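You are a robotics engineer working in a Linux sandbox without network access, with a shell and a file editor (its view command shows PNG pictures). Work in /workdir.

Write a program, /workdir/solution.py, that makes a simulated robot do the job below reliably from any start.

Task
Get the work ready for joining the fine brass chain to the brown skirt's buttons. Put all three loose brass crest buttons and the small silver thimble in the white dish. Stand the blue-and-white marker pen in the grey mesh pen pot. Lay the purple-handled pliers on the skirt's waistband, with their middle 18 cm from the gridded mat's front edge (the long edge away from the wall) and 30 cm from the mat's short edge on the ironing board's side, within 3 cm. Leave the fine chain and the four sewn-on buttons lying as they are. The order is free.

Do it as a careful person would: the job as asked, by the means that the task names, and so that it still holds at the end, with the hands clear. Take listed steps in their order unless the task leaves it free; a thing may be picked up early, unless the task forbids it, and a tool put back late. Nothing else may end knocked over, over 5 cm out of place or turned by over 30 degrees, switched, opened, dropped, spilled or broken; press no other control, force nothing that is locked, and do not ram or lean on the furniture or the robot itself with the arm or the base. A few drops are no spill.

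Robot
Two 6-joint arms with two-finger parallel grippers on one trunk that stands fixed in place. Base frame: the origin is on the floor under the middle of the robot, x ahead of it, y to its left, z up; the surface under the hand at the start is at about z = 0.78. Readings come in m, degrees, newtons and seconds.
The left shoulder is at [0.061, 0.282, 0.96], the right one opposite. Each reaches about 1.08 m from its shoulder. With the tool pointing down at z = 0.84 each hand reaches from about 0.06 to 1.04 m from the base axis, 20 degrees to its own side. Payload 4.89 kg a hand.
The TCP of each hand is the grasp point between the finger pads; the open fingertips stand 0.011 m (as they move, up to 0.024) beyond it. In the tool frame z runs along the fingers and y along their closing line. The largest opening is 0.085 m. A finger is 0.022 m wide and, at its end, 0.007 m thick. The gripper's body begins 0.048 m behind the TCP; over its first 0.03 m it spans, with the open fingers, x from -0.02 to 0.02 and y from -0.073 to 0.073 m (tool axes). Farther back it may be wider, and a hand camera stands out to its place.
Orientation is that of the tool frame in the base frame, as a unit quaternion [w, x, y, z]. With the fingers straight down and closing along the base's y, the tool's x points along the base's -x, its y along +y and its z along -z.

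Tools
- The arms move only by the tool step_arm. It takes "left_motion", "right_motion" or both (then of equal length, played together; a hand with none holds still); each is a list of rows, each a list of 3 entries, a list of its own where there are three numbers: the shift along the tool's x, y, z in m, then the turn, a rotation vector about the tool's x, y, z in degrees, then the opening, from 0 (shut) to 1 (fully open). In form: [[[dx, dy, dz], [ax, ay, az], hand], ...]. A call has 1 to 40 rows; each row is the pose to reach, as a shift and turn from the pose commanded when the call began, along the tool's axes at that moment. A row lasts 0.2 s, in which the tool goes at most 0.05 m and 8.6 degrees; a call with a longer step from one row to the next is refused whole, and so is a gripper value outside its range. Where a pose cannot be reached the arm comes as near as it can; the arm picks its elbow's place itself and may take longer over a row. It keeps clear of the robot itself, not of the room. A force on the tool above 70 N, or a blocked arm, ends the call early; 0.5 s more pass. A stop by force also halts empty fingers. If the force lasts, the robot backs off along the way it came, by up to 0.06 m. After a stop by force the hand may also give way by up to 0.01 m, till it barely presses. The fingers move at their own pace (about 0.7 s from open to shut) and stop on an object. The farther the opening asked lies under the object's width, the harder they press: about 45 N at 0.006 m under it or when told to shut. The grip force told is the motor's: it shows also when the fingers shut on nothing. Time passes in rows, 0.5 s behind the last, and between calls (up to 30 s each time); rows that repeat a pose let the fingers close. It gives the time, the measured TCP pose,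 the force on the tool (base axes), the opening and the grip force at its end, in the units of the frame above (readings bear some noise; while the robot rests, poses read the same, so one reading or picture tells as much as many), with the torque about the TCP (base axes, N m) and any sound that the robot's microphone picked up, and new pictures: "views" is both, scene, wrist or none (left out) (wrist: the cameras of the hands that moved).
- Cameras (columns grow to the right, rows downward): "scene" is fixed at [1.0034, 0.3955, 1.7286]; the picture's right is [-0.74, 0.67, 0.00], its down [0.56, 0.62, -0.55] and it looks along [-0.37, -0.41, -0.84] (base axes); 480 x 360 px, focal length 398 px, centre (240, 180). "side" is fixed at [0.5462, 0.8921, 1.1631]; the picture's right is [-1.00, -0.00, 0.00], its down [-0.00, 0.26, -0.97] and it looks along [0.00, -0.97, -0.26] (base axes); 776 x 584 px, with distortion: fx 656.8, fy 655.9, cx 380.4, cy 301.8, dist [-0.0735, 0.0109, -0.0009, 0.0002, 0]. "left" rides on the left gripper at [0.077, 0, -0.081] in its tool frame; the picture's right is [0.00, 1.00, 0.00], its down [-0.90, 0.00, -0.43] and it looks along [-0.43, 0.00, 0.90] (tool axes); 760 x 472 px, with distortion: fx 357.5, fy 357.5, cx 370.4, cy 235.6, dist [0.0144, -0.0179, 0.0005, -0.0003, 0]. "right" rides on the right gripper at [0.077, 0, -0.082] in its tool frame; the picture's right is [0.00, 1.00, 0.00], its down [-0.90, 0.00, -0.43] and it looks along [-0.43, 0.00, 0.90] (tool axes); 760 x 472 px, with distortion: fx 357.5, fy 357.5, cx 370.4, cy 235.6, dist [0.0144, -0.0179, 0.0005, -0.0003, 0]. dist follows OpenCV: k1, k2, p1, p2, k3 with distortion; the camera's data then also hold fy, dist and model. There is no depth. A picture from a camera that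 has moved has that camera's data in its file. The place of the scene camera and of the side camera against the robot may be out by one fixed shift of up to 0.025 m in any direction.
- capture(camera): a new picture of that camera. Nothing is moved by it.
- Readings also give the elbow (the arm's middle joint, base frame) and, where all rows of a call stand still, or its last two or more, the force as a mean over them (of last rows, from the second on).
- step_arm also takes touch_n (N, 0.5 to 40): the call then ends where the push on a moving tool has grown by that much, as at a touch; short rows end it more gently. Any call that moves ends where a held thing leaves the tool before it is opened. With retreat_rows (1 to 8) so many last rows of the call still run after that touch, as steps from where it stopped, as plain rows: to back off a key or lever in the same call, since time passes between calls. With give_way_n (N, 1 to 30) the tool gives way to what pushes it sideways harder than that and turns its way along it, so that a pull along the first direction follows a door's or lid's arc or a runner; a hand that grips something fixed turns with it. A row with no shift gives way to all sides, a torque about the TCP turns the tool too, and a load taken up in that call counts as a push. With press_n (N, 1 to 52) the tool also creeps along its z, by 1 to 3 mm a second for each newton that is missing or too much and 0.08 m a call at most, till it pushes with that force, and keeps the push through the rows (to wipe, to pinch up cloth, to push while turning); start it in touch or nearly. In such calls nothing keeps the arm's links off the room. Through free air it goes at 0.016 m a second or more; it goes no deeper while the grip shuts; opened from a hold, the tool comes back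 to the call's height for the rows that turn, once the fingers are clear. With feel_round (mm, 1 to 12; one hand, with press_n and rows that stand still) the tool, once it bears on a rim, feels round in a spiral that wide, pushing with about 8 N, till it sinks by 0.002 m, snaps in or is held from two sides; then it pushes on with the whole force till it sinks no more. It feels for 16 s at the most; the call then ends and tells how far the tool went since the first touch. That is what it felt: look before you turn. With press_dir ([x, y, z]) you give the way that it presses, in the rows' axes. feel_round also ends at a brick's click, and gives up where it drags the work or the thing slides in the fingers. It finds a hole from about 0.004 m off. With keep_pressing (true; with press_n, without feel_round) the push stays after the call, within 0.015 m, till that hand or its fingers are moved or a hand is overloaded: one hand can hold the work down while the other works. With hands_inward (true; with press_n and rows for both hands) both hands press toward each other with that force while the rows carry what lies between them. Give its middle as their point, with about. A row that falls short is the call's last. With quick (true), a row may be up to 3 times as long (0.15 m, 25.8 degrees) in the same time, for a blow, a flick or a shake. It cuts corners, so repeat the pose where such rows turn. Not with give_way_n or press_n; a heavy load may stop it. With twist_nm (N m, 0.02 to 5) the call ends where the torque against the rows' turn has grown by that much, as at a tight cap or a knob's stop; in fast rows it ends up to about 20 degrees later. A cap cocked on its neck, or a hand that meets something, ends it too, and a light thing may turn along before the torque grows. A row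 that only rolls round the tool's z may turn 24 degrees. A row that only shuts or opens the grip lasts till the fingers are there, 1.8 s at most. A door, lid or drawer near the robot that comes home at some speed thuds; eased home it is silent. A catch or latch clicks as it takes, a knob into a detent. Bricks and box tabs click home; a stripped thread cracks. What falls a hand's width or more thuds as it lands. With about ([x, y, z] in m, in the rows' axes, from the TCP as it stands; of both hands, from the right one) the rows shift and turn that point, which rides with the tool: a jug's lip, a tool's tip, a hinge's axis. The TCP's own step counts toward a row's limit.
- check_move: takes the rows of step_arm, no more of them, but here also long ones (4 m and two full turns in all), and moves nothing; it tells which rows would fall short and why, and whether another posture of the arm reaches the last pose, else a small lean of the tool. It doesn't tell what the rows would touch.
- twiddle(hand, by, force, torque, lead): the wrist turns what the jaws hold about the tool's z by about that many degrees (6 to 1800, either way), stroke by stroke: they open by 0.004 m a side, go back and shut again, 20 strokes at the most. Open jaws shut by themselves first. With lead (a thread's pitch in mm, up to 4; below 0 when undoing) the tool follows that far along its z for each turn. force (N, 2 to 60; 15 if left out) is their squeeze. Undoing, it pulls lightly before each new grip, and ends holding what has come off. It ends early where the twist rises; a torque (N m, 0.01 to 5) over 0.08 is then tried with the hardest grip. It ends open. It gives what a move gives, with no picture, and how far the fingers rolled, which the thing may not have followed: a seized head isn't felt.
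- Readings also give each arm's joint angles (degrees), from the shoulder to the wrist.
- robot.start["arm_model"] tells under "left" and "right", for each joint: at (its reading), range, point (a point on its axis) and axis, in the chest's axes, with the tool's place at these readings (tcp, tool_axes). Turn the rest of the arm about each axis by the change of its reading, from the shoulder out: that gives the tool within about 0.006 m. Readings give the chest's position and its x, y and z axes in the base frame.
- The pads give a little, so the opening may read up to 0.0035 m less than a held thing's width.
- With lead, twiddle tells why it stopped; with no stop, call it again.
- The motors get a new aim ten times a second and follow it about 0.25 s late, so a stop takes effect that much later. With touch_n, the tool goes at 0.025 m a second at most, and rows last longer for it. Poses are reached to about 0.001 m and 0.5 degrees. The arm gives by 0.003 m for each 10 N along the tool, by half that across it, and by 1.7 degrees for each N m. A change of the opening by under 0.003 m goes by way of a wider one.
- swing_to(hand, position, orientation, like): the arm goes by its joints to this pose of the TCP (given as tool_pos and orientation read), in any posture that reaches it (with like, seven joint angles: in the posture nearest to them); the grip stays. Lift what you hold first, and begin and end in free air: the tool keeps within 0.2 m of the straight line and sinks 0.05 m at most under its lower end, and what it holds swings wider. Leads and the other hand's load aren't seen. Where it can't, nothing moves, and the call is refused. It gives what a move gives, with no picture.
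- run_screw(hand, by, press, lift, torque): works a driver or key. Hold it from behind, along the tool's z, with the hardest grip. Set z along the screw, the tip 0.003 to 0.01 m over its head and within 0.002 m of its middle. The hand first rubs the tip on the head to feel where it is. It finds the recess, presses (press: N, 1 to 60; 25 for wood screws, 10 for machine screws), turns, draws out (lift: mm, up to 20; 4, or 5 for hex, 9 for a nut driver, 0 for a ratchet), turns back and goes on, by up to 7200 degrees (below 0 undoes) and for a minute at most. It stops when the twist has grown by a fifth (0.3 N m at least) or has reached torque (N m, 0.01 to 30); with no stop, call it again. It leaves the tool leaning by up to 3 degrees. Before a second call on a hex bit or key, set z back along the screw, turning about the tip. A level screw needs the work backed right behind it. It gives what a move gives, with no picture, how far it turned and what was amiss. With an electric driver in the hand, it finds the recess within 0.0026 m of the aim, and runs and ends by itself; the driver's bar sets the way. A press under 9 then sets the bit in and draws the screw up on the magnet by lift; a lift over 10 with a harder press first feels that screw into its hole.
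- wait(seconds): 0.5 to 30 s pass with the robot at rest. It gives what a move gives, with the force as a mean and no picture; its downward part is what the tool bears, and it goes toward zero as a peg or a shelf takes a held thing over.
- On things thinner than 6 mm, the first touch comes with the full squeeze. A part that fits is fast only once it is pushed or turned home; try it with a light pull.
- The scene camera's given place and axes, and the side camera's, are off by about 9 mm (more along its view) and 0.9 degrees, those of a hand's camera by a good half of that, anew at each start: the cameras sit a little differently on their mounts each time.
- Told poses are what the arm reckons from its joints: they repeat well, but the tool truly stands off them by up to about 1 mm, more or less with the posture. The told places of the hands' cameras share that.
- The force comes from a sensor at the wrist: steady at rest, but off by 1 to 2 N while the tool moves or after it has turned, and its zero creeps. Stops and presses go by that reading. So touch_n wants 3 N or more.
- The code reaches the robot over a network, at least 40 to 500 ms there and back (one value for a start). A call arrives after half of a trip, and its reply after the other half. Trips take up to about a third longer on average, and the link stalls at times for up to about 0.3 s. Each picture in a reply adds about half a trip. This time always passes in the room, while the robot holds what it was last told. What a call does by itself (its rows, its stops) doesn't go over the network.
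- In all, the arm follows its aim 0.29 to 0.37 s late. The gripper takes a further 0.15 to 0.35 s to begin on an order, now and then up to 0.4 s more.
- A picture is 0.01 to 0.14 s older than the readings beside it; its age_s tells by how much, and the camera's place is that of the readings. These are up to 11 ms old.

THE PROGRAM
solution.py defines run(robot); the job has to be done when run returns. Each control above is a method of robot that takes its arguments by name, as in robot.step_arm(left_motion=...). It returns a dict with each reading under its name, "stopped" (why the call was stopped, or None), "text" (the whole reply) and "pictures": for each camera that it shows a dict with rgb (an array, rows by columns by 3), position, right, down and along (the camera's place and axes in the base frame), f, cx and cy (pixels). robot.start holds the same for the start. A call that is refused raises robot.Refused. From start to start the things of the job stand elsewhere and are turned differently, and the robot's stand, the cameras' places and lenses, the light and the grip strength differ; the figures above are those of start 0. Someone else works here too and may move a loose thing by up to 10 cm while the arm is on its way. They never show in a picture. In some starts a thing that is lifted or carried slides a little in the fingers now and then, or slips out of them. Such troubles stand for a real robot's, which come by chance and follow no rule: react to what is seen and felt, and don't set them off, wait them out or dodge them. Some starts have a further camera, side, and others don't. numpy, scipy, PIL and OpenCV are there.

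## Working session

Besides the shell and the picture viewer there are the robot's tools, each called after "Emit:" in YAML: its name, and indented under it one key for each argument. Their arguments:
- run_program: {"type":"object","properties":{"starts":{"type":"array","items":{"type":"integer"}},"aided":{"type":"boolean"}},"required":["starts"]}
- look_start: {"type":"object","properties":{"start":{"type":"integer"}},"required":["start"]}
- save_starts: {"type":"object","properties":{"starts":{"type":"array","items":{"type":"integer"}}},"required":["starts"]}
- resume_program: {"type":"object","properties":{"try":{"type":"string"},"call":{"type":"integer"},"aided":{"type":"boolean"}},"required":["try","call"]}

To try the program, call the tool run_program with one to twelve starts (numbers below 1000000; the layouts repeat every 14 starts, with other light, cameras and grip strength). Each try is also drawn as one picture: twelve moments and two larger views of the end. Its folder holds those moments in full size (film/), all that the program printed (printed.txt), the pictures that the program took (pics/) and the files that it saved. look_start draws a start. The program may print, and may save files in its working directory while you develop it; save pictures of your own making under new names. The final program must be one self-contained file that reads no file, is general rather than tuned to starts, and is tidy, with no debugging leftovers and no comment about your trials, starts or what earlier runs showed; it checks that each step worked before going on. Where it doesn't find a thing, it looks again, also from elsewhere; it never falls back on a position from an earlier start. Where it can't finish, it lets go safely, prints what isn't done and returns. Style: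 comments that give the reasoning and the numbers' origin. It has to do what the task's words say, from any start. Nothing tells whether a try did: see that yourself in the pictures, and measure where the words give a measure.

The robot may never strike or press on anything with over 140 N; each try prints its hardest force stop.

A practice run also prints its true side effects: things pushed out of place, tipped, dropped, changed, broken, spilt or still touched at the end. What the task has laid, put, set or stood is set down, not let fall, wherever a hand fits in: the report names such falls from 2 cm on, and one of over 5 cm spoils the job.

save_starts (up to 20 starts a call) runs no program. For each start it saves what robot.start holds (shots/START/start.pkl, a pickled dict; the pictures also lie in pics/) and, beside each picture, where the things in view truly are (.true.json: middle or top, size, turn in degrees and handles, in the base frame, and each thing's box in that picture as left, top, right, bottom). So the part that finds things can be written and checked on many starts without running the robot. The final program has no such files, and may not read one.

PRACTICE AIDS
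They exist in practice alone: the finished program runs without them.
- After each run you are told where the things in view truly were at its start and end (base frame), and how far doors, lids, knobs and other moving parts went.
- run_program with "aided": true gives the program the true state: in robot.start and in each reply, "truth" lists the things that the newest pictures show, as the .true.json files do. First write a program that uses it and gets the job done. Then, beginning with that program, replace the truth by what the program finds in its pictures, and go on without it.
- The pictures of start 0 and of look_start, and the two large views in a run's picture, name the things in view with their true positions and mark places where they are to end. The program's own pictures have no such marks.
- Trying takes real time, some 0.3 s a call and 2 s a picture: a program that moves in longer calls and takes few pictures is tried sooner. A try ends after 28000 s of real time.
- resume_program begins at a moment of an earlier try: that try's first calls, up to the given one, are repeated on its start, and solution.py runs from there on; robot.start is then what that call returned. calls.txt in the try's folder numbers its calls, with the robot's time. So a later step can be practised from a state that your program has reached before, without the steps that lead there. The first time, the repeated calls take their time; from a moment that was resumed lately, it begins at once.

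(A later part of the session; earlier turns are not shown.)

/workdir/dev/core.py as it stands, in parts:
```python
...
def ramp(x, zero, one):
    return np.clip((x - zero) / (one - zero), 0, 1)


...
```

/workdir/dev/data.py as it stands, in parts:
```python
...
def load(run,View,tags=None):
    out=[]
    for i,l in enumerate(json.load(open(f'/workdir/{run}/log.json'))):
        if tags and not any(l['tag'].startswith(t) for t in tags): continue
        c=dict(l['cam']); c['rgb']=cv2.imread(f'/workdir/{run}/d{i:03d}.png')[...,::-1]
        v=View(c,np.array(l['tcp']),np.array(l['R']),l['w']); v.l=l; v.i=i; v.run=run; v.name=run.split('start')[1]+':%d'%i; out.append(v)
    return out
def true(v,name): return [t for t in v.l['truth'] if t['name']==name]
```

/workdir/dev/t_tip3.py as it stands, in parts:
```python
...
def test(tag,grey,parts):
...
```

```bash
cd /workdir; sed -n 420,780p dev/core.py
```

```text
                           rough.yaw + np.arange(-6, 7))[:1]
    return sorted((spot for spot in spots if spot.score > kind.least), key=lambda spot: -spot.score)


def find(views, name, lo, hi, strictness=1.0):
    search, kind = (find_round, ROUND[name]) if name in ROUND else (find_flat, FLAT[name])
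    return search(views, kind._replace(least=strictness * kind.least), lo, hi)


def find_pliers_place(views):
    """Where the pliers' middle belongs, with the mat's yaw; None unless both edges show.

    An edge is a straight run of wood beside the mat's navy border. The wall is ahead of the
    robot and the ironing board on its right, so the two edges face -x and -y.
    """
    lo, hi, res = np.array([0.55, -0.85]), np.array([1.15, 0.45]), 0.002
    colour, seen = mosaic(views, lo, hi, MAT_THICK, res)
    wood = ramp(colour[..., 0], -0.35, -0.15) * seen
    navy = ramp(colour[..., 0], -0.35, -0.55) * ramp(colour[..., 2], -0.1, -0.4) * seen
    cells = np.stack(grid(lo, hi, res), -1)

    def edge(yaw, axis):
        """The length, offset and yaw of the longest edge across that direction."""
        step = np.roll(wood, 2, axis) * np.roll(navy, -2, axis)
        bins = np.int32(np.round((cells @ heading(yaw) + 2) / res))
        votes = np.convolve(np.bincount(bins.ravel(), step.ravel()), np.ones(3) / 3, "same")
        return votes.max() * res, votes.argmax() * res - 2, yaw

    front_length, front, yaw = max(edge(yaw, 0) for yaw in np.arange(-20, 20.1, 0.25))
    side_length, side, _ = edge(yaw + 90, 1)
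    if front_length < 0.25 or side_length < 0.07:
        return None
    xy = (front + FROM_FRONT) * heading(yaw) + (side + FROM_SIDE) * heading(yaw + 90)
    return Spot(xy, yaw, side_length)


# ---------------------------------------------------------------- one hand

# What a hand holds: where it was gripped, the least opening that still means "held", and
# points on its underside (tool frame).
Load = namedtuple("Load", "pose width points")


class Hand:
    def __init__(self, robot, side):
        self.robot, self.side, self.state = robot, side, robot.start
        self.mirror = 1 if side == "left" else -1
        self.opening = MAX_OPEN                 # as asked for; sent along with every row
        self.turned = 0.0                       # keeps the yaw continuous beyond 180 degrees
        self.load = None
        self.mount = self.wood = None

    @property
    def axes(self):
        w, x, y, z = self.state[self.side + "_orientation"]
        return Rotation.from_quat([x, y, z, w]).as_matrix()

    @property
    def pose(self):
        _, across, along = self.axes.T
        yaw = self.turned + wrap(np.degrees(np.arctan2(-across[0], across[1])) - self.turned)
        lean = np.degrees(np.arctan2(-along[:2] @ heading(yaw), -along[2]))
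        return Pose(np.array(self.state[self.side + "_tool_pos"]), yaw, lean)

    @property
    def width(self):
        return self.state[self.side + "_grip_width"]

    @property
    def dropped(self):
        return self.load is not None and self.width < self.load.width

    def rows(self, poses):
        pos, back = self.pose.pos, self.axes.T
        return [[(back @ (pose.pos - pos)).tolist(),
                 Rotation.from_matrix(back @ tool_axes(pose.yaw, pose.lean))
                 .as_rotvec(degrees=True).tolist(), self.opening / MAX_OPEN] for pose in poses]

    def step(self, rows, **options):
        """Run rows and say why they stopped. After a call that broke off, read the arm anew."""
        try:
            self.state = self.robot.step_arm(**{self.side + "_motion": rows}, **options)
            return self.state["stopped"] or ""
        except self.robot.Refused:
            self.state = self.robot.wait(seconds=0.5)
            return "refused"

    def move(self, goal, speed=0.045, touch=None):
        """Go straight to a pose, by at most speed per row; False if something stopped the hand.

        Free moves start and end softly, which makes their middle 1.5 times as fast as their mean.
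        """
        for _ in range(4):
            start = self.pose
            turn = np.hypot(goal.yaw - start.yaw, goal.lean - start.lean)
            count = int(1.5 * max(np.linalg.norm(goal.pos - start.pos) / speed, turn / 8)) + 1
            shares = np.arange(1, count + 1)[:40] / count
            if not touch:
                shares = shares ** 2 * (3 - 2 * shares)
            stopped = self.step(self.rows([blend(start, goal, share) for share in shares]),
                                **({"touch_n": touch} if touch else {}))
            self.turned = blend(start, goal, shares[-1] / 2).yaw
            self.turned = self.pose.yaw
            again = stopped == "refused" or ("left the tool" in stopped and self.load is None)
            if not again and (stopped or count <= 40):
                return not stopped
        return False

    def reaches(self, *poses):
        """Whether the arm, as it is bent now, can pass through these poses."""
        legs = zip((self.pose, *poses), poses)
        rows = self.rows([blend(a, b, share) for a, b in legs for share in (0.25, 0.5, 0.75, 1)])
        try:
            reply = self.robot.check_move(**{self.side + "_motion": rows})
        except self.robot.Refused:
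            return False
        return "every row is in reach" in reply["text"]

    def skim(self, goal, points, posts):
        """How far toward the goal the hand can go without rising, 12 mm clear of the posts."""
        start = end = self.pose
        level = Pose(np.append(goal.pos[:2], start.pos[2]), goal.yaw, start.lean)
        for share in np.linspace(0, 1, 41):
            if clearance(blend(start, level, share), points, posts) < 0.012:
                break
            end = blend(start, level, share)
        return end if self.reaches(end) else start

    def route(self, goal, posts):
        """Up, across and down, 8 mm clear of the posts.

        A load stays low as long as it can, so that it comes to no harm if it slips. An empty hand
        crosses the table above a pot with the marker in it, wherever that may stand by now.
        """
        start, points = self.pose, hand_points(self.opening)
        level = max(start.pos[2], goal.pos[2])
        if self.load is not None:
            points = np.r_[hand_points(self.width), self.load.points]
            start = self.skim(goal, points, posts)
        elif np.linalg.norm((goal.pos - start.pos)[:2]) > 0.06:
            level = max(level, TABLE + 0.18)
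        for z in level + np.arange(0, 0.25, 0.01):
            up, over = raised(start, z - start.pos[2]), raised(goal, z - goal.pos[2])
            if all(clearance(blend(up, over, share), points, posts) > 0.008
                   for share in np.linspace(0, 1, 25)):
                break
        way = [self.pose, start, up, over]
        return [b for a, b in zip(way, way[1:]) if apart(a, b) and apart(b, goal)] + [goal]

    def travel(self, goal, posts):
        """Go to a pose round the posts; False if the hand didn't get there with its load."""
        for pose in self.route(goal, posts):
            if not self.move(pose, 0.045 if self.load is None else 0.025) or self.dropped:
                return False
        return np.linalg.norm(self.pose.pos - goal.pos) < 0.006

    def grip(self, opening):
        self.opening = opening
        self.step([[[0, 0, 0], [0, 0, 0], opening / MAX_OPEN]])

    def take(self, pose, back_off, squeezes, widths, underside):
        """Grip at a pose whose fingertips are on the table; True if the thing comes up too.

        The fingers feel for the surface and back off from it, then close through the squeezes
        till they stall. The opening must end between the widths. underside is in the base frame.
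        """
        self.move(raised(pose, 0.012))
        self.move(raised(pose, -0.008), 0.003, touch=4)
        # Cloth on the mat is the highest that anything lies on; above that a finger is on a thing.
        if self.pose.pos[2] < pose.pos[2] + 0.009:
            self.move(raised(self.pose, back_off))
            opening = self.opening
            for squeeze in squeezes:
                self.grip(squeeze)
                if self.width > squeeze + 0.003:
                    break
            if widths[0] < self.width < widths[1]:
                offsets = underside - self.pose.pos
                least = max(widths[0], self.opening + 0.25 * (self.width - self.opening))
                self.load = Load(self.pose, least, offsets @ self.axes)
                # Just off the table, with room for a long thing to sag by 6 degrees.
                lift = 0.008 + 0.1 * np.hypot(*offsets[:, :2].T).max()
                if self.move(raised(self.pose, lift), 0.006) and not self.dropped:
                    return True
            self.load = None
            self.grip(opening)
        self.move(raised(self.pose, 0.02))
        return False

    def set_down(self, pose, retreat=0.05):
        """Lower the load to a pose, or until it touches, and let go; False if it left early."""
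        self.move(raised(pose, 0.012), 0.015)
        if not self.dropped:
            self.move(pose, 0.003, touch=3)
        if self.dropped:
            return False
        self.release(retreat)
        return True

    def release(self, retreat, gap=0.007):
        """Open by the gap, wait 1.2 s for the late gripper, and draw back along the fingers."""
        start = self.pose
        away = start._replace(pos=start.pos - retreat * self.axes[:, 2])
        self.opening, self.load = min(self.width + gap, MAX_OPEN), None
        shares = [0] * 6 + [0.05, 0.15, 0.35, 0.6, 0.85, 1]
        if self.step(self.rows([blend(start, away, share) for share in shares])):
            self.grip(self.opening)
            self.move(away, 0.02)

    def look(self):
        picture = self.robot.capture(camera=self.side)["pictures"][self.side]
        view = View(picture, self.pose.pos, self.axes, self.width)
        if self.mount is not None:
            view.correct(self.mount)
            view.wood = self.wood
        return view

    def look_down(self, xy, height, yaw, posts):
        """A picture with xy nearly under the camera; at arm's length the hand leans out to it."""
        if self.load is None:
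            self.opening = MAX_OPEN
        poses = [pose_at(xy + ahead * heading(yaw), height, yaw, lean)
                 for ahead, lean in ((0.03, 0), (-0.02, -12))]
        self.travel(next((pose for pose in poses if self.reaches(pose)), poses[-1]), posts)
        return self.look()

    def survey(self, posts):
        """Overlapping views of this hand's half of the table; the first ones calibrate it.

        They differ in height, yaw and lean, so that each part of the mount's error shows.
        """
        views = []
        if self.load is None:
            self.opening = MAX_OPEN
        for x, y, height, yaw, lean in ((0.60, 0.52, 0.32, 0, 0), (0.50, 0.42, 0.28, 0, 0),
                                        (0.50, 0.10, 0.28, 0, 0), (0.66, 0.20, 0.22, 70, 12),
                                        (0.66, 0.36, 0.22, -70, -10), (0.78, 0.46, 0.24, 0, 0),
                                        (0.76, 0.22, 0.22, 0, 0)):
            self.travel(pose_at((x, self.mirror * y), height, self.mirror * yaw, lean), posts)
            views.append(self.look())
        if self.mount is None:
            self.mount = calibrate(views, np.array([0.40, -0.75]), np.array([1.0, 0.75]))
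            self.wood = wood_tone(views)
            for view in views:
                view.wood = self.wood
        return views

    def park(self, posts):
        """Beside the trunk, off the table and out of the other arm's way."""
        self.opening = MAX_OPEN
        self.travel(pose_at((0.33, self.mirror * 0.55), 0.37, 0), posts)


# ---------------------------------------------------------------- the job

# The buttons lie face down. The rim, 2.5 mm thick and round, works out of any grip, but the wire
# loop on the back holds well if the pads meet it within 20 degrees of flat on. The picture gives
# its direction about that well, so further tries fan out: (turn, fingertips over the table).
# The fingertips pass just over the rim; the low tries are for a button that lies otherwise.
BUTTON_TRIES = ((0, 0.0027), (0, 0.0027), (28, 0.0027), (-28, 0.0027), (0, 0.001),
                (56, 0.0027), (-56, 0.0027), (90, 0.001))
DISH_FLOOR, DISH_SPOT = 0.004, 0.016    # four spots this far out fit its flat floor, 23 mm apart
CARRY = 0.030                           # underside of a load: 1 cm over the dish's rim
PLIERS_NECK, PLIERS_MIDDLE = 0.009, 0.023       # behind the pivot
# The marker is gripped 20 mm from one end by a hand that leans 30 degrees away from the other.
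# Leaning 48 degrees the other way then hangs it 12 degrees off upright, the camera clear of the pot.
MARKER_HALF, MARKER_HOLD, MARKER_LEAN, POT_LEAN = 0.0675, 0.047, 30, -48
POT_RIM = 0.098
HALVES = {"left": (np.array([0.39, -0.25]), np.array([0.97, 0.70])),
          "right": (np.array([0.39, -0.70]), np.array([0.97, 0.28]))}


class Job:
    def __init__(self, robot):
        self.left, self.right = Hand(robot, "left"), Hand(robot, "right")
        # The dish, the pot and whatever is not yet where it belongs.
        self.seen = {name: [] for name in ("dish", "pot", "pliers", "marker", "button", "thimble")}
        self.pliers_place = None
        self.in_dish = []                       # buttons, from the dish's middle
        self.thimble_spot = None                # likewise, where the thimble was let go
        self.thimble_handled = self.thimble_tipped = self.pot_filled = False
        self.shut_width = 0.0                   # what the left fingers read with nothing in them

    # ------------------------------------------------------------ what is where

    def posts(self, but=None):
        """All known things but one as upright cylinders (x, y, radius, height)."""
        shapes = {"dish": [(0, 0.051, 0.021)] + [(0, 0.03, 0.027)] * (self.thimble_spot is not None),
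                  "pot": [(0, 0.055, 0.142) if self.pot_filled else (0, 0.042, POT_RIM)],
                  "button": [(0, 0.0105, 0.008)], "thimble": [(0, 0.012, 0.024)],
                  "marker": [(x, 0.011, 0.022) for x in np.linspace(-0.058, 0.058, 11)],
                  "pliers": [(0.022, 0.011, 0.01), (0, 0.014, 0.01), (-0.025, 0.018, 0.01),
                             (-0.055, 0.028, 0.01)]}
        return [(*(spot.xy + along * heading(spot.yaw)), radius, height)
                for name, spots in self.seen.items() for spot in spots if spot is not but
                for along, radius, height in shapes[name]]

    def belongs(self, name, spot):
        """Whether a thing seen there is already where the task wants it."""
        if name in ("button", "thimble"):
            return any(np.linalg.norm(spot.xy - dish.xy) < 0.045 for dish in self.seen["dish"])
        if name == "pliers" and self.pliers_place is not None:
            middle = spot.xy - PLIERS_MIDDLE * heading(spot.yaw)
            return np.linalg.norm(middle - self.pliers_place.xy) < 0.018    # the task allows 0.03
        if name == "marker":                    # leaning in the pot, it looks much as if it lay
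            return any(np.linalg.norm(spot.xy - pot.xy) < 0.048 for pot in self.seen["pot"])
        return False

    def note(self, name, views, lo, hi):
        """Replace what is known of a kind of thing between lo and hi by what the views show."""
        def outside(spot):
            return (spot.xy < lo).any() or (spot.xy > hi).any()

        def on_its_own(spot):
            return all(np.hypot(x - spot.xy[0], y - spot.xy[1]) > radius
                       for x, y, radius, _ in self.posts())

        kept, self.seen[name] = list(filter(outside, self.seen[name])), []
        found = [spot for spot in find(views, name, lo, hi) if not self.belongs(name, spot)]
        if name == "thimble":                   # bits of bigger things can look much like it
            found = list(filter(on_its_own, found))
            self.thimble_tipped = not found and self.thimble_handled
            if self.thimble_tipped:
                found = list(filter(on_its_own, find(views, "tipped thimble", lo, hi)))
        self.seen[name] = (found + kept)[:BUTTONS if name == "button" else 1]

    def search_near(self, hand, name, xy):
        """Look from three sides at all places where a thing pushed or dropped at xy may be."""
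        views = [hand.look_down(xy, 0.21, yaw, self.posts()) for yaw in (-70, 0, 70)]
        self.note(name, views, *window(xy, 0.15))

    def search_all(self, hand, *names):
        """Survey the hand's half; where a thing doesn't show for sure, go closer to what may be it."""
        views = hand.survey(self.posts())
        for name in names:
            self.note(name, views, *HALVES[hand.side])
            doubtful = [] if self.seen[name] else find(views, name, *HALVES[hand.side], 0.65)
            for spot in doubtful[:4]:
                if not self.seen[name] and not self.belongs(name, spot):
                    view = hand.look_down(spot.xy, 0.16, 0, self.posts())
                    self.note(name, [view], *window(spot.xy, 0.02))
        return views

    def confirm(self, name, view):
        """The dish or the pot as a view shows it; None if it has left, and is to be searched for."""
        self.seen[name] = find([view], name, *window(self.seen[name][0].xy, 0.04))[:1]
        return self.seen[name][0] if self.seen[name] else None

    def has_goal(self, hand, goal):
        """Whether the dish, the pot or the place on the mat is known, after a search if need be."""
        if goal == "mat":
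            self.pliers_place = self.pliers_place or find_pliers_place(hand.survey(self.posts()))
            return self.pliers_place is not None
        if not self.seen[goal]:
            self.search_all(hand, goal)
        return bool(self.seen[goal])

    def survey(self):
        self.left.park([])
        views = self.search_all(self.right, "pot", "pliers", "marker")
        self.right.park([])
```

```bash
cd /workdir; sed -n 780,1110p dev/core.py
```

```text
        self.right.park([])
        views += self.search_all(self.left, "dish", "button", "thimble")
        self.pliers_place = find_pliers_place(views)
        self.left.grip(0.0)
        self.shut_width = self.left.width

    # ------------------------------------------------------------ taking things

    def approach(self, hand, name, spot, grips, opening, above):
        """Go above the best of the grips and look; gives it and where the thing now is, or None.

        grips come in the order of preference; 5 mm of room for the open hand is enough.
        """
        points, others = hand_points(opening), self.posts(but=spot)
        rooms = [min(clearance(grip, points, others), 0.005) for grip in grips]
        ranked = sorted(zip(rooms, grips), key=lambda pair: -round(pair[0], 3))
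        grip = next((grip for room, grip in ranked if room > -0.001
                     and hand.reaches(*hand.route(raised(grip, above), others), grip)), None)
        hand.opening = opening
        if grip is None or not hand.travel(raised(grip, above), others):
            self.search_near(hand, name, spot.xy)
            return None
        kind = "tipped thimble" if name == "thimble" and self.thimble_tipped else name
        view = hand.look()
        found = find([view], kind, *window(spot.xy, 0.016))
        if name == "button":
            found = [button._replace(yaw=loop_direction(view, button.xy)) for button in found]
        self.seen[name] = found[:1] + [other for other in self.seen[name] if other is not spot]
        if not found:
            self.search_near(hand, name, spot.xy)
            return None
        turned = abs(wrap(found[0].yaw - spot.yaw)) > 10 and name in FLAT
        if turned or np.linalg.norm(found[0].xy - spot.xy) > 0.007:
            return None                         # the grip was chosen for another place
        return grip, found[0]

    def take_button(self, hand, spot, failures):
        """By its loop: one look tells how to turn the hand, and the turned hand looks again."""
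        def grip_at(xy, yaw):
            return pose_at(xy, tip_reach(0.03), yaw)

        def skew(yaw):
            return wrap_line(spot.yaw + turn - yaw)

        turn, back_off = BUTTON_TRIES[failures % len(BUTTON_TRIES)]
        for _ in range(2):
            yaws = sorted(range(-135, 136, 5), key=lambda yaw: (round(abs(skew(yaw))), abs(yaw)))
            ready = self.approach(hand, "button", spot, [grip_at(spot.xy, yaw) for yaw in yaws],
                                  0.03, 0.02)
            if not ready:
                return False
            grip, spot = ready
            if abs(skew(grip.yaw)) < 8:
                break
        yaw = grip.yaw + np.clip(skew(grip.yaw) / 2, -10, 10)       # between the two looks
        # Closing in stages keeps the pads slow. A held loop reads 0.8 mm or more, a rim 21 mm.
        return hand.take(grip_at(spot.xy, yaw), back_off, (0.014, 0.006, 0.0),
                         (self.shut_width + 0.0003, 0.024), np.array([[*spot.xy, TABLE + MAT_THICK]]))

    def take_thimble(self, hand, spot, failures):
        def grip_at(xy, yaw):
            return pose_at(xy, tip_reach(0.04), yaw)

        if self.thimble_tipped:                 # across it, with the fingertips under its middle
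            yaws, back_off = [wrap(spot.yaw + turn) for turn in (0, 180, 90, 270)], 0.003
            yaws = sorted(yaws[:2], key=abs) + yaws[2:]
        else:                                   # high enough to pass over buttons in the dish
            liked, back_off = wrap_line(45 * failures), 0.009
            yaws = sorted(range(-90, 91, 15), key=lambda yaw: abs(yaw - liked))
        ready = self.approach(hand, "thimble", spot, [grip_at(spot.xy, yaw) for yaw in yaws],
                              0.04, 0.035)
        if not ready:
            return False
        grip, spot = ready
        self.thimble_handled = True
        return hand.take(grip_at(spot.xy, grip.yaw), back_off, (0.025, 0.010), (0.012, 0.025),
                         np.array([[*spot.xy, TABLE]]))

    def take_pliers(self, hand, spot, failures):
        """By the neck, where the guards are 25 mm wide and the weight is about in balance."""
        def grip_at(spot, yaw):
            return pose_at(spot.xy - PLIERS_NECK * heading(spot.yaw), tip_reach(opening), yaw)

        opening = 0.038 if failures % 2 else 0.045
        grips = [grip_at(spot, spot.yaw + turn) for turn in (0, -180, 180)]
        ready = self.approach(hand, "pliers", spot, grips, opening, 0.045)
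        if not ready:
            return False
        grip, seen = ready
        outline = np.r_[handles(3), strip(0, 32, 0)] @ [heading(seen.yaw), heading(seen.yaw + 90)]
        # The fingertips reach up to 2.5 mm farther as they close.
        return hand.take(grip_at(seen, grip.yaw + wrap(seen.yaw - spot.yaw)), 0.0025, (0.018,),
                         (0.0205, 0.032), np.c_[seen.xy + outline, np.full(len(outline), TABLE)])

    def take_marker(self, hand, spot, failures):
        """Near its cap if there is room, else near its other end; yaw points to the held end."""
        def grip_at(xy, yaw):
            # The pads hold it 17 mm beyond the TCP; their low corners touch 8 mm under that.
            return pose_at(xy + MARKER_HOLD * heading(yaw), 0.010, yaw, MARKER_LEAN, (0, 0, 0.017))

        grips = [grip_at(spot.xy, spot.yaw + turn) for turn in (0, -360, 360, -180, 180)
                 if abs(spot.yaw + turn) < 220]
        ready = self.approach(hand, "marker", spot, grips, 0.032 if failures % 2 else 0.04, 0.04)
        if not ready:
            return False
        grip, seen = ready
        yaw = grip.yaw + wrap(seen.yaw - spot.yaw)
        line = seen.xy + np.outer(np.linspace(-MARKER_HALF, MARKER_HALF, 15), heading(yaw))
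        return hand.take(grip_at(seen.xy, yaw), 0.0028, (0.0,), (0.012, 0.026),
                         np.c_[line, np.full(len(line), TABLE)])

    # ------------------------------------------------------------ putting things

    def free_spot(self):
        """The direction of a spot on the dish's floor with no button on it, or the roomiest."""
        def room(angle):
            return min([0.021] + [np.linalg.norm(DISH_SPOT * heading(angle) - button)
                                  for button in self.in_dish])

        return max((90, -90, 0, 180, 45, -45, 135, -135), key=room)

    def put_in_dish(self, hand, name):
        """It is let go 2 mm over the floor, since a push on the slope would tip the light dish.
        Round the thimble the fingers stand along the dish's rim, where they have most room."""
        angle = self.free_spot()
        spot, underside = DISH_SPOT * heading(angle), hand.load.points[0]
        yaw = np.clip(hand.pose.yaw, -90, 90) if name == "button" else wrap_line(angle)
        dish = self.seen["dish"][0]
        for _ in range(2):
            above = pose_at(dish.xy + spot, CARRY, yaw, 0, underside)
            dish = hand.travel(above, self.posts()) and self.confirm("dish", hand.look())
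            if not dish:
                return False
            if np.linalg.norm(dish.xy + spot - above.pos[:2]) < 0.008:
                break
        if not hand.set_down(pose_at(dish.xy + spot, DISH_FLOOR + 0.002, yaw, 0, underside),
                             0.012 if name == "button" else 0.05):
            return False
        if name == "button":
            hand.grip(0.03)                     # a loop that clings to a pad comes off down here
            self.look_in_dish(hand)
        else:
            self.thimble_spot = spot
        return True

    def put_pliers(self, hand, _):
        """Lay them along the waistband, nose to its near end, which keeps the handles off the
        sewn buttons. They travel over the mat's bare front strip, never over the chain."""
        place = self.pliers_place
        ahead, along = heading(place.yaw), heading(place.yaw + 90)
        nose = hand.axes @ (hand.load.points[-1] * [1, 1, 0])
        yaw = place.yaw + (-90 if nose[:2] @ heading(hand.pose.yaw) > 0 else 90)
        # 6 mm of the 30 that are allowed go toward the band's middle, to have more of them on it.
        end = place.xy + (0.006 - PLIERS_MIDDLE + PLIERS_NECK) * along
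        turning = end - 0.11 * ahead
        entry = turning + ((hand.pose.pos[:2] - turning) @ along) * along
        grip = hand.load.pose.pos[2] - TABLE
        stops = [pose_at(end, grip + 0.022, yaw)]
        if np.linalg.norm(hand.pose.pos[:2] - end) > 0.08:
            stops[:0] = [pose_at(entry, grip + 0.016, hand.pose.yaw),
                         pose_at(turning, grip + 0.022, yaw)]
        # The band lies 7 mm high; the fingertips stay just off it, so they can't ruck the cloth.
        return (all(hand.travel(stop, self.posts()) for stop in stops)
                and hand.set_down(pose_at(end, tip_reach(hand.width) + 0.008, yaw)))

    def put_marker(self, hand, _):
        foot = hand.load.points[0] + [0, 0, 0.009] @ tool_axes(*hand.load.pose[1:])
        for _ in range(3):
            xy = self.seen["pot"][0].xy
            # The hand that leans back must not crowd its own shoulder, so try yaws to the side.
            for yaw in (0, 30, -30, 60, -60, 90, -90, 120, -120):
                # The marker hangs under the camera, so the pot is looked at from beside it.
                watch = pose_at(xy + 0.04 * heading(yaw) + 0.07 * heading(yaw - 90), 0.22, yaw)
                hang = pose_at(xy, POT_RIM + 0.025, yaw, POT_LEAN, foot)
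                if hand.reaches(*hand.route(watch, self.posts()), hang, raised(hang, -0.13)):
                    break
            else:
                return False
            pot = hand.travel(watch, self.posts()) and self.confirm("pot", hand.look())
            if not pot or not hand.move(pose_at(pot.xy, POT_RIM + 0.025, yaw, POT_LEAN, foot), 0.025):
                return False
            # Down by touch all the way: the foot must meet the pot's floor, not its rim.
            hand.move(pose_at(pot.xy, -0.008, yaw, POT_LEAN, foot), 0.005, touch=3)
            if (hand.pose.pos + hand.axes @ foot)[2] < TABLE + 0.03:
                self.pot_filled = True
                hand.release(0.08, gap=0.025)
                return True
            if hand.dropped or not hand.move(raised(hand.pose, 0.06), 0.02):
                break
        return False

    def put_back(self, hand):
        """Let go safely: a thing still in the hand is set down where it was taken."""
        if hand.load is not None and not hand.dropped:
            hand.travel(raised(hand.load.pose, 0.03), self.posts())
            hand.set_down(hand.load.pose)
        if hand.load is not None:               # what has slid may still hang by an edge
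            hand.release(0.02, gap=0.02)

    # ------------------------------------------------------------ checking

    def look_in_dish(self, hand):
        """Count the buttons in the dish; gives the view, or None if the dish is gone."""
        for _ in range(2):
            if not self.has_goal(hand, "dish"):
                break
            view = hand.look_down(self.seen["dish"][0].xy, 0.11, np.clip(hand.pose.yaw, -90, 90),
                                  self.posts())
            dish = self.confirm("dish", view)
            if dish:
                # The hand's shade dims their rings, but on white nothing else looks like brass.
                found = find([view], "button", *window(dish.xy, 0.045), 0.7)
                self.in_dish = [spot.xy - dish.xy for spot in found if self.belongs("button", spot)]
                return view
        return None

    def buttons_done(self, hand):
        return self.look_in_dish(hand) is not None and len(self.in_dish) >= BUTTONS

    def thimble_done(self, hand):
        """However it lies, it is the only thing in the dish that is neither smooth nor brass."""
        view = self.look_in_dish(hand)
        if view is None:
            return False
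        res, area = 0.001, window(self.seen["dish"][0].xy, 0.04)
        colour, seen = mosaic([view], *area, 0.010, res)
        x, y = grid(*window((0, 0), 0.04), res)
        bare = seen & (np.hypot(x, y) < 0.036)
        for button in self.in_dish:
            bare &= np.hypot(x - button[0], y - button[1]) > 0.0135
        rough = np.hypot(*edge_field(view.plan(*area, 0.010, res)[0])) > 0.6
        metal = np.float32(bare & rough & (colour[..., 1] < 0.015))
        return cv2.boxFilter(metal, -1, (19, 19)).max() > 0.25

    def pliers_done(self, hand):
        view = hand.look_down(self.pliers_place.xy, 0.18, 0, self.posts())
        found = find([view], "pliers", *window(self.pliers_place.xy, 0.1))
        return bool(found) and self.belongs("pliers", found[0])

    def marker_done(self, hand):
        """Seen from above there is blue in the pot's mouth, and no marker lying beside it."""
        for yaw in (0, 60):
            if not self.has_goal(hand, "pot"):
                break
            view = hand.look_down(self.seen["pot"][0].xy + 0.03 * heading(yaw), 0.27, yaw,
                                  self.posts())
            pot = self.confirm("pot", view)
            if pot:
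                colour, seen = mosaic([view], *window(pot.xy, 0.05), POT_RIM, 0.001)
                blue = (paints(colour)["blue"] * seen > 0.6).sum()      # mm2; its end has 300
                # One that lies fits by about 0.9, one that leans in the pot by up to 0.65.
                if blue > 60 and not find([view], "marker", *window(pot.xy, 0.12), 1.25):
                    return True
        return False

    # ------------------------------------------------------------ the steps

    def carry_out(self, hand, name, goal, take, put, done, tries):
        """Take and put things of one kind until a look shows the step done."""
        failures = searches = 0
        for _ in range(tries):
            if not self.has_goal(hand, goal):
                return False
            if not self.seen[name]:
                if done(hand):
                    return True
                if searches == 2:
                    return False
                searches += 1
                self.search_all(hand, name)
            elif take(hand, self.seen[name][0], failures):
                failures, self.seen[name] = 0, self.seen[name][1:]
                if not put(hand, name):
                    self.put_back(hand)
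                    self.search_near(hand, name, hand.pose.pos[:2])
            else:
                failures += 1
                if failures % len(BUTTON_TRIES) == 0:       # give the other buttons their turn
                    self.seen[name] = self.seen[name][1:] + self.seen[name][:1]
        return not self.seen[name] and done(hand)

    def run(self, undone):
        """The thimble follows the flat buttons and the marker follows the pliers, so that
        nothing tall is in a hand's way. Each step is checked once more after all the others."""
        steps = [(self.left, "button", "dish", self.take_button, self.put_in_dish,
                  self.buttons_done, 40),
                 (self.left, "thimble", "dish", self.take_thimble, self.put_in_dish,
                  self.thimble_done, 10),
                 (self.right, "pliers", "mat", self.take_pliers, self.put_pliers,
                  self.pliers_done, 10),
                 (self.right, "marker", "pot", self.take_marker, self.put_marker,
                  self.marker_done, 10)]
        self.survey()
        working = self.left
        for hand, name, *step in steps + steps[::-1]:
            if hand is not working:
                working.park(self.posts())
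                working = hand
            undone.add(name)
            if self.carry_out(hand, name, *step):
                undone.discard(name)
        working.park(self.posts())


STEPS = {"button": "all three loose buttons in the dish", "thimble": "the thimble in the dish",
         "pliers": "the pliers on the waistband", "marker": "the marker in the pen pot"}


def run(robot):
    job, undone = Job(robot), set(STEPS)
    try:
        job.run(undone)
    except robot.Refused as refusal:
        print("The robot refused to go on:", refusal)
        for hand in (job.left, job.right):
            try:
                job.put_back(hand)
                hand.park(job.posts())
            except robot.Refused:
                print(f"The {hand.side} hand could not be cleared.")
    for name in sorted(undone):
        print("Not done, or not seen to be done:", STEPS[name])
    if not undone:
        print("All done and checked.")
```

```bash
cd /workdir; cat dev/wrap.py; echo ------; cat dev/x_fault.py; echo ------; cat dev/t_tip3.py; echo -----; cat dev/x_tip.py; cat dev/ed.py
```

```text
# ======================= development wrapper =======================
import json, sys, traceback, time as _time
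_LOG, _KNOWN, _EV, _J = [], {}, open('events.txt', 'w'), {}
_N = {'button': 'spare crest button', 'thimble': 'thimble', 'dish': 'white dish', 'pot': 'pen pot', 'marker': 'fabric marker', 'pliers': 'chain-nose pliers'}
_S = dict(t=0, depth=0, short=[], held=None)
def _ev(*a): print('%6.1f' % _S['t'], '  ' * _S['depth'], *a, file=_EV, flush=True)
def _f(x):
    if isinstance(x, Spot): return 'S(%.4f,%.4f,%.0f|%.2f)' % (*x.xy, x.yaw, x.score)
    if isinstance(x, Pose): return 'P(%.4f,%.4f,%.4f,%.0f,%.0f)' % (*x.pos, x.yaw, x.lean)
    if isinstance(x, Hand): return x.side[0]
    if isinstance(x, View): return 'v%d' % x.i
    if isinstance(x, (list, tuple)): return '[' + ' '.join(map(_f, x[:4])) + ('..' if len(x) > 4 else '') + ']'
    if isinstance(x, np.ndarray): return str(np.round(x, 4)) if x.size < 7 else 'arr'
    if isinstance(x, float): return '%.4g' % x
    return getattr(x, '__name__', str(x))
def _trace(cls, name):
    old = getattr(cls, name)
    def new(self, *a, **k):
        if name == 'take':
            T = min(sum(_KNOWN.values(), []) or [dict(centre=[9] * 3)], key=lambda t: np.linalg.norm(a[0].pos[:2] - t['centre'][:2]))
            _ev('TRUE', T.get('name'), T['centre'], T.get('yaw'), T.get('tilt'), 'rel=%.0f' % wrap_line(a[0].yaw - (T.get('yaw') or 0)))
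        if name == 'release': _S['held'] = False
        _ev(name, *map(_f, a)); _S['depth'] += 1
        try: r = old(self, *a, **k)
        finally: _S['depth'] -= 1
        _ev(' ->', name, _f(r), _f(self.seen[a[0]]) if name == 'note' else ('w=%.4f' % self.width if cls is Hand else ''))
        code = {'take': 'g', 'search_near': 'near', 'search_all': 'ALL', 'put_back': 'back'}.get(name) or (name.split('_')[-1][:3] if name.startswith('put_') else name[:3].upper() + '?' if name.endswith('_done') else None)
        if code: _S['short'].append(code + ('' if name.startswith('search') or name == 'put_back' else '+' if r else '-'))
        return r
    new.__name__ = name; setattr(cls, name, new)
for _n in 'note search_near search_all confirm approach take_button take_thimble take_pliers take_marker put_in_dish put_pliers put_marker put_back look_in_dish buttons_done thimble_done pliers_done marker_done'.split(): _trace(Job, _n)
for _n in 'take set_down release park'.split(): _trace(Hand, _n)
def _watch(truth, tcp=None):
    for n in _N.values():
        T = [t for t in truth if t['name'] == n]
        K = _KNOWN.setdefault(n, [])
        free = list(range(len(K))); d = lambda a, b: np.linalg.norm(np.subtract(a['centre'], b['centre']))
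        for t in sorted(T, key=lambda t: min([d(t, o) for o in K] + [9])):
            if len(K) < (3 if 'button' in n else 1) and (not free or min(d(t, K[i]) for i in free) > .01): K.append(t); continue
            if not free: continue
            i = min(free, key=lambda i: d(t, K[i])); free.remove(i)
            near = tcp is not None and min(np.linalg.norm(tcp - x['centre']) for x in (t, K[i])) < .07
            if d(t, K[i]) > .006 and not (near and _S['held']): _ev('MOVED', n, K[i]['centre'], '->', t['centre'], t.get('yaw'), t.get('tilt'))
            if d(t, K[i]) > .03 and not near and not _S['held']: _S['short'].append('!' + n.split()[-1])
            K[i] = t
_find = find
def find(views, name, lo, hi, strictness=1.0):
    r = _find(views, name, lo, hi, strictness); K = _KNOWN.get(_N.get(name.split()[-1]), [])
    e = lambda s: min([(np.linalg.norm(s.xy - t['centre'][:2]), np.round((s.xy - t['centre'][:2]) * 1000, 1).tolist()) for t in K] + [(9, '')])[1]
    _ev('find', name, _f(views[-1]), len(views), *['%s%s' % (_f(s), e(s)) for s in r[:5]]); return r
_step = Hand.step
def _step2(self, rows, **o):
    t0 = _time.time(); r = _step(self, rows, **o); _S['t'] = self.state['time']; _S['held'] = self.load is not None
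    if r and 'as much as was asked' not in r: _ev('STOP', r[:90], _f(self.pose)); _S['short'].append('STOP(%s)' % r[:22])
    elif r: _ev('touch', _f(self.pose))
    for l in self.state['text'].split('\n'):
        if 'sound' in l.lower(): _ev(l)
    if _time.time() - t0 > 15: _ev('slow call', round(_time.time() - t0))
    if self.state.get('truth'): _watch(self.state['truth'], self.pose.pos)
    return r
Hand.step = _step2
_travel = Hand.travel
def _travel2(self, goal, posts):
    r = _travel(self, goal, posts)
    if not r: _ev('travel failed', _f(goal), _f(self.pose), 'w=%.4f' % self.width); _S['short'].append('drop' if self.dropped else 'SHORT')
    return r
Hand.travel = _travel2
class _Rob:
    def __init__(s, r): s._r = r
    def __getattr__(s, n): return getattr(s._r, n)
    def capture(s, camera): _S['cap'] = s._r.capture(camera=camera); return _S['cap']
_look = Hand.look
def _look2(self):
    v = _look(self); c = _S['cap']; P = c['pictures'][self.side]; v.i = k = len(_LOG); truth = c.get('truth') or []
    _watch(truth, self.pose.pos)
    tag = '<'.join([f.name for f in traceback.extract_stack()[::-1] if f.name not in ('new', '_look2', '<listcomp>', 'look_down')][:3])
    cv2.imwrite('d%03d.png' % k, P['rgb'][..., ::-1])
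    _LOG.append(dict(tag=tag, side=self.side, tcp=self.pose.pos.tolist(), R=self.axes.tolist(), w=self.width, held=self.load is not None, truth=truth,
        mount=None if self.mount is None else self.mount.tolist(), wood=None if self.wood is None else self.wood.tolist(), cam={a: np.asarray(b).tolist() for a, b in P.items() if a not in ('rgb', 'model')}))
    json.dump(_LOG, open('log.json', 'w')); return v
Hand.look = _look2
_run = run
def run(robot):
    _watch(robot.start.get('truth') or [])
    try: _run(_Rob(robot))
    finally: print(*_S['short'], 't=%.0f' % _S['t'])
------


_rng = np.random.default_rng(5)
def _fault(job, hand, name, height, lean):
    p = hand.pose; keep = hand.opening; pts = np.r_[hand_points(hand.width + .02), hand.load.points]
    for _ in range(200):
        xy = np.clip(p.pos[:2] + _rng.uniform(-.07, .07, 2), [0.52, 0.1], [0.80, 0.45])
        q = pose_at(xy, height, np.clip(p.yaw, -60, 60), lean); flat = pose_at(xy, height, q.yaw, 0)
        if all(clearance(blend(flat, q, s), pts, job.posts()) > .015 for s in (0, .5, 1)) and hand.reaches(flat, q): break
    hand.travel(flat, job.posts()); hand.move(q)
    hand.grip(hand.width + 0.02); hand.move(raised(hand.pose, .03)); hand.grip(keep); hand.move(raised(flat, .03))
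    T = min(_KNOWN[_N[name]], key=lambda t: np.linalg.norm(q.pos[:2] - t['centre'][:2]))
    _ev('FAULT', name, _f(q), T['centre'], T.get('yaw'), T.get('tilt')); _S['short'].append('[%s tilt %s]' % (name[:3], T.get('tilt')))
_left = {'button': 4, 'thimble': 4}
_put = Job.put_in_dish
def _put2(self, hand, name):
    if _left[name]:
        _left[name] -= 1; _fault(self, hand, name, 0.04, _rng.uniform(72, 80) if name == 'button' else _rng.uniform(45, 75)); return False
    return _put(self, hand, name)
def _run(robot):
    job = Job(robot); H = job.left; job.right.park([])
    job.search_all(H, 'dish', 'button', 'thimble', 'pliers', 'marker')
    print(job.carry_out(H, 'button', job.take_button, lambda h, n: _put2(job, h, n), job.buttons_done, 30),
          job.carry_out(H, 'thimble', job.take_thimble, lambda h, n: _put2(job, h, n), job.thimble_done, 14))
------
import sys; sys.path[:0]=['dev','.']
import core; from core import *; from data import *
G=pickle.load(open('/tmp/tip.pkl','rb'))
P0=core.paints
inner=strip(-8,8,-5,-2,2,5); ring=np.r_[strip(-14,14,-14,14),strip(16,18,-8,0,8),strip(-18,-16,-8,0,8)]
def others(g):
    P=[]
    for v in g:
        for t in v.l['truth']:
            r={'white dish':.06,'pen pot':.07,'fabric marker':.08,'chain-nose pliers':.07,'spare crest button':.014}.get(t['name'])
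            if r: P.append((np.array(t['centre'][:2]),r))
    return P
def test(tag,grey,parts):
    core.paints=lambda c: {'grey':grey(c),'pale':ramp(c[...,0],-.25,-.4)}
    K=Flat(.007,.12,parts); TS={1:[],3:[],7:[]}; FS=[]; E=[]
    for key,n,c,tilt,g in G:
        if g[0].name=='39:25' and n==1: continue
        lo,hi={1:window(c,.016),3:window(c,.15),7:HALVES['left']}[n]; sh=true(g[0],"gathered skirt") or [t for v in G for w in v[4] if v[0][0]==key[0] for t in true(w,"gathered skirt")]; fx=sh[0]["centre"][0]-.992+.725
        S=flat_fits(g,K,lo,hi,.002,range(0,180,15)); O=others(g)
        t=[s for s in S if np.linalg.norm(s.xy-c)<.009]
        if tilt>45: TS[n].append(t[0].score if t else 0); E+=[np.linalg.norm(s.xy-c) for s in t[:1]]
        f=[s for s in S if fx-.26<s.xy[0]<fx+.005 and -.15<s.xy[1]<.66 and np.linalg.norm(s.xy-c)>.02 and all(np.linalg.norm(s.xy-p)>r for p,r in O)]
        if f: FS.append((round(float(f[0].score),2),g[0].name,f[0].xy.round(2).tolist()))
    print(tag,np.sort(E)[-5:].round(4),*['n%d %s'%(n,np.sort(TS[n])[:4].round(2)) for n in TS],'err %.1f'%(max(E)*1e3),'\n   false',sorted(FS)[::-1][:7])
test('now',lambda c:ramp(c[...,0],-.04,-.24),[('grey',inner,1),('grey',ring,-1.5)])
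test('soft',lambda c:ramp(c[...,0],0,-.14),[('grey',inner,1),('grey',ring,-1.0)])
test('lin',lambda c:ramp(c[...,0],.1,-.25),[('grey',inner,1.75),('grey',ring,-1.75),('pale',ring,-1)])
test('lin+light',lambda c:ramp(c[...,0]+.15*np.minimum(c[...,2],0),.1,-.25),[('grey',inner,1.75),('grey',ring,-1.75),('pale',ring,-1)])
test('soft2',lambda c:ramp(c[...,0],.03,-.17),[('grey',inner,1.2),('grey',ring,-1.2)])
ring2=np.r_[strip(-12,12,-12,12),strip(14,16,-6,0,6),strip(-16,-14,-6,0,6)]
test('soft3',lambda c:ramp(c[...,0],.03,-.17),[('grey',inner,1.2),('grey',ring2,-1.2)])
test('soft4',lambda c:ramp(c[...,0]+.1*np.minimum(c[...,2],0),.0,-.2),[('grey',inner,1.2),('grey',ring2,-1.2)])
-----


def _run(robot):
    job = Job(robot); H = job.left; job.right.park([])
    rng = np.random.default_rng(int(abs(robot.start['left_tool_pos'][0]) * 1e6))
    job.search_all(H, 'dish', 'button', 'thimble', 'pliers', 'marker')
    def tip_far(xy): return [H.look_down(xy, 0.21, yaw, job.posts()) for yaw in (-70, 0, 70)]
    def tip_close(): return H.look()
    def pick():
        for k in range(3):
            T = _KNOWN['thimble'][0]; c = np.array(T['centre'][:2]); job.seen['thimble'] = []
            if T['centre'][2] < .7: return False
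            lying = 45 < T['tilt'] < 135; yaw = 0
            if lying:
                f = flat_fits(tip_far(c + rng.uniform(-.05, .05, 2)), FLAT['tipped thimble']._replace(least=-1), *window(c, .006), .001, range(-90, 90, 6)); yaw = f[0].yaw if f else 60 * k - 60
            H.opening = .04; g = pose_at(c, tip_reach(.04), yaw); H.travel(raised(g, .035), job.posts()); tip_close()
            if H.take(g, .003 if lying else .009, (.025, .010), (.012, .025), np.array([[*c, TABLE]])): return lying + 1
        return False
    for n in range(4):
        r = pick()
        if not r: return
        pts = np.r_[hand_points(.04), H.load.points]; lean = 0 if r == 2 else 75
        for _ in range(300):
            xy = rng.uniform([0.50, 0.1], [0.80 if n == 2 else 0.68, 0.45]); q = pose_at(xy, 0.036, rng.uniform(-80, 80), lean); flat = pose_at(xy, .05, q.yaw, 0)
            if all(clearance(raised(blend(flat, q, s), -.02), pts, job.posts()) > .02 for s in (0, .5, 1)) and H.reaches(flat, q): break
        if n == 3:
            if r == 2: job.put_in_dish(H, 'thimble'); job.thimble_done(H); H.move(H.pose._replace(yaw=H.pose.yaw * .2 - 30)); job.thimble_done(H)
            H.survey(job.posts()) if r != 2 else None
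            break
        H.travel(flat, job.posts()); H.move(q); H.grip(.04); H.load = None; H.move(raised(H.pose, .03)); H.move(raised(flat, .05)); H.look()
        _S['short'].append('tilt%s' % _KNOWN['thimble'][0]['tilt'])
        if n == 1: H.survey(job.posts())
class Ed:
    def __init__(s,f='/workdir/dev/core.py'): s.f=f; s.s=open(f).read()
    def rep(s,a,b,n=1):
        assert s.s.count(a)==n,(s.s.count(a),a); s.s=s.s.replace(a,b)
    def between(s,a,b,new):
        i=s.s.index(a); j=s.s.index(b,i); s.s=s.s[:i]+new+s.s[j:]
    def save(s): open(s.f,'w').write(s.s)
```

```bash
cd /workdir; cat dev/data.py; python - <<'E'
import re
s=open('dev/t_tip3.py').read()
s=s[:s.index("test('now'")]
s+="""
test('lin',lambda c:ramp(c[...,0],.1,-.25),[('grey',inner,1.75),('grey',ring,-1.75),('pale',ring,-1)])
test('lin nopale',lambda c:ramp(c[...,0],.1,-.25),[('grey',inner,1.75),('grey',ring,-1.75)])
test('lin nopale2',lambda c:ramp(c[...,0],.1,-.25),[('grey',inner,1.75),('grey',ring,-2)])
"""
open('dev/t_tip4.py','w').write(s)
E
time python dev/t_tip4.py; grep -h "MOVED thimble" runs/*/*/events.txt | head -40
```

```text
import json,cv2,numpy as np,glob,pickle,os
RUNS=['runs/009_start1','runs/009_start6']+[f'runs/013_start{s}' for s in (2,3,4,5,7,8,9,10,11,12,13,14)]
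def load(run,View,tags=None):
    out=[]
    for i,l in enumerate(json.load(open(f'/workdir/{run}/log.json'))):
        if tags and not any(l['tag'].startswith(t) for t in tags): continue
        c=dict(l['cam']); c['rgb']=cv2.imread(f'/workdir/{run}/d{i:03d}.png')[...,::-1]
        v=View(c,np.array(l['tcp']),np.array(l['R']),l['w']); v.l=l; v.i=i; v.run=run; v.name=run.split('start')[1]+':%d'%i; out.append(v)
    return out
def true(v,name): return [t for t in v.l['truth'] if t['name']==name]
lin [0.0063 0.0072 0.0072 0.0082 0.0082] n1 [0.72 0.79 0.9  1.07] n3 [0.57 0.59 0.6  0.65] n7 [0.57 0.71 0.94 1.11] err 8.2 
   false [(0.7, '44:9', [0.46, 0.4]), (0.53, '45:9', [0.54, 0.59]), (0.44, '37:9', [0.62, 0.29]), (0.43, '40:0', [0.47, 0.64]), (0.41, '44:78', [0.47, 0.42]), (0.4, '43:19', [0.62, 0.34]), (0.39, '40:15', [0.47, 0.64])]
lin nopale [0.0063 0.0072 0.0072 0.0082 0.0082] n1 [0.72 0.9  0.99 1.07] n3 [0.57 0.59 0.6  0.65] n7 [0.57 0.71 0.94 1.11] err 8.2 
   false [(0.77, '44:9', [0.46, 0.41]), (0.69, '41:21', [0.73, 0.22]), (0.61, '40:15', [0.68, -0.14]), (0.61, '40:0', [0.68, -0.14]), (0.53, '45:9', [0.54, 0.59]), (0.44, '37:9', [0.62, 0.29]), (0.41, '44:78', [0.47, 0.42])]
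lin nopale2 [0.0063 0.0072 0.0072 0.0082 0.0082] n1 [0.7  0.86 0.9  1.02] n3 [0.48 0.49 0.5  0.58] n7 [0.49 0.63 0.86 1.04] err 8.2 
   false [(0.64, '44:9', [0.46, 0.41]), (0.54, '41:21', [0.73, 0.22]), (0.46, '40:15', [0.68, -0.14]), (0.46, '40:0', [0.68, -0.14]), (0.45, '45:9', [0.54, 0.59]), (0.4, '37:9', [0.62, 0.29]), (0.35, '43:19', [0.62, 0.34])]
real	0m10.389s
user	0m8.996s
sys	0m1.980s
grep: runs/*/*/events.txt: No such file or directory
```

```bash
cd /workdir; ls runs | tail -30; ls runs/022_start28 2>/dev/null | head; python - <<'E'
import json,glob
for s in range(14):
    f=glob.glob(f'shots/{s}/pics/*scene*.true.json') or glob.glob(f'shots/{s}/*scene*.true.json')
    if not f: print(s,'none'); continue
    T=json.load(open(f[0])); T=T if isinstance(T,list) else T.get('things',T)
    out=[]
    for t in T:
        if t['name'] in('thimble','white dish','spare crest button','pen pot','fabric marker','chain-nose pliers'):
            c=t.get('centre') or t.get('middle'); out.append('%s(%.2f,%.2f)'%(t['name'].split()[-1][:3],c[0],c[1]))
    print(s,*out)
E
grep -h "MOVED" runs/0[12]*/events.txt | grep -v button | head -60
```

```text
019_start35
020_start30
020_start31
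020_start32
021_start30
021_start31
021_start32
022_start20
022_start36
023_start37
023_start38
023_start39
023_start40
023_start41
023_start42
023_start43
023_start44
023_start45
023_start46
023_start47
023_start49
024_start44
024_start45
024_start46
025_start37
025_start38
025_start39
025_start40
025_start41
025_start43
0 but(0.78,0.25) dis(0.58,0.26) but(0.77,0.21) but(0.83,0.26) thi(0.46,0.19) mar(0.52,-0.03) pot(0.64,-0.24) pli(0.67,-0.10)
1 but(0.78,0.30) dis(0.50,0.20) but(0.77,0.26) but(0.83,0.31) thi(0.65,0.22) mar(0.52,-0.06) pot(0.62,-0.46) pli(0.66,0.10)
2 but(0.78,0.25) dis(0.51,0.36) but(0.77,0.21) but(0.83,0.26) thi(0.53,0.53) mar(0.57,-0.13) pot(0.62,-0.42) pli(0.62,0.07)
3 but(0.78,0.30) dis(0.55,0.27) but(0.77,0.26) but(0.83,0.31) thi(0.69,0.48) mar(0.58,-0.11) pot(0.51,-0.37) pli(0.63,-0.00)
4 but(0.78,0.25) dis(0.62,0.30) but(0.77,0.21) but(0.83,0.26) thi(0.59,0.07) mar(0.54,-0.27) pot(0.65,-0.32) pli(0.64,-0.06)
5 but(0.78,0.25) dis(0.51,0.07) but(0.77,0.21) but(0.83,0.26) thi(0.69,0.23) mar(0.69,-0.11) pot(0.61,-0.24) pli(0.66,0.00)
6 but(0.78,0.30) dis(0.51,0.17) but(0.77,0.26) but(0.83,0.31) thi(0.69,0.22) mar(0.61,0.03) pot(0.63,-0.16) pli(0.60,-0.04)
7 but(0.73,0.25) dis(0.53,0.41) but(0.71,0.21) but(0.79,0.26) thi(0.53,0.50) mar(0.47,0.06) pot(0.51,-0.38) pli(0.60,-0.02)
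8 but(0.78,0.30) dis(0.65,0.18) but(0.77,0.26) but(0.83,0.31) thi(0.68,0.54) mar(0.63,-0.28) pot(0.49,-0.10) pli(0.60,-0.02)
9 but(0.78,0.25) dis(0.51,0.32) but(0.77,0.21) but(0.83,0.26) thi(0.57,0.44) mar(0.61,-0.10) pot(0.59,-0.28) pli(0.60,0.02)
10 but(0.73,0.25) dis(0.52,0.12) but(0.71,0.21) but(0.79,0.26) thi(0.56,0.28) mar(0.63,-0.18) pot(0.44,-0.18) pli(0.57,-0.09)
11 but(0.73,0.20) dis(0.54,0.06) but(0.71,0.16) but(0.79,0.21) thi(0.62,0.18) mar(0.60,-0.26) pot(0.62,-0.53) pli(0.62,-0.15)
12 but(0.73,0.20) dis(0.59,0.09) but(0.71,0.16) but(0.79,0.21) thi(0.53,0.38) mar(0.48,-0.23) pot(0.55,-0.50) pli(0.59,-0.10)
13 but(0.78,0.30) dis(0.60,0.15) but(0.77,0.26) but(0.83,0.31) thi(0.48,0.35) mar(0.58,-0.13) pot(0.55,-0.22) pli(0.58,0.00)
 348.2      MOVED fabric marker [0.472, 0.057, 0.789] -> [0.468, 0.122, 0.788] 156.0 52
 281.6      MOVED thimble [0.57, 0.436, 0.791] -> [0.588, 0.487, 0.791] -3.0 0
 281.6      MOVED thimble [0.588, 0.487, 0.791] -> [0.597, 0.516, 0.791] -3.0 0
 383.3      MOVED fabric marker [0.449, -0.179, 0.852] -> [0.455, -0.182, 0.851] -7.0 73
 216.5      MOVED thimble [0.476, 0.35, 0.791] -> [0.481, 0.28, 0.791] 90.0 0
 216.5      MOVED thimble [0.481, 0.28, 0.791] -> [0.482, 0.267, 0.791] 90.0 0
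 245.5      MOVED thimble [0.652, 0.219, 0.791] -> [0.652, 0.28, 0.791] -52.0 0
 245.5      MOVED thimble [0.652, 0.28, 0.791] -> [0.652, 0.288, 0.791] -52.0 0
 248.6        MOVED thimble [0.652, 0.288, 0.791] -> [0.652, 0.318, 0.791] -50.0 0
 237.7      MOVED thimble [0.688, 0.483, 0.791] -> [0.653, 0.427, 0.791] 102.0 0
 237.7      MOVED thimble [0.653, 0.427, 0.791] -> [0.645, 0.414, 0.791] 102.0 0
 280.1      MOVED chain-nose pliers [0.603, -0.018, 0.784] -> [0.539, -0.06, 0.784] -36.0 0
 282.5      MOVED chain-nose pliers [0.539, -0.06, 0.784] -> [0.522, -0.071, 0.783] -45.0 0
 373.2    MOVED fabric marker [0.479, -0.329, 0.808] -> [0.479, -0.33, 0.789] 49.0 0
 678.6      MOVED thimble [0.541, 0.45, 0.791] -> [0.591, 0.423, 0.791] 90.0 0
 181.2  MOVED thimble [0.518, 0.261, 0.788] -> [0.582, 0.279, 0.788] 111.0 96
 181.2  MOVED thimble [0.582, 0.279, 0.788] -> [0.599, 0.281, 0.788] 109.0 96
  67.2  MOVED thimble [0.531, 0.375, 0.791] -> [0.58, 0.337, 0.791] 167.0 0
```

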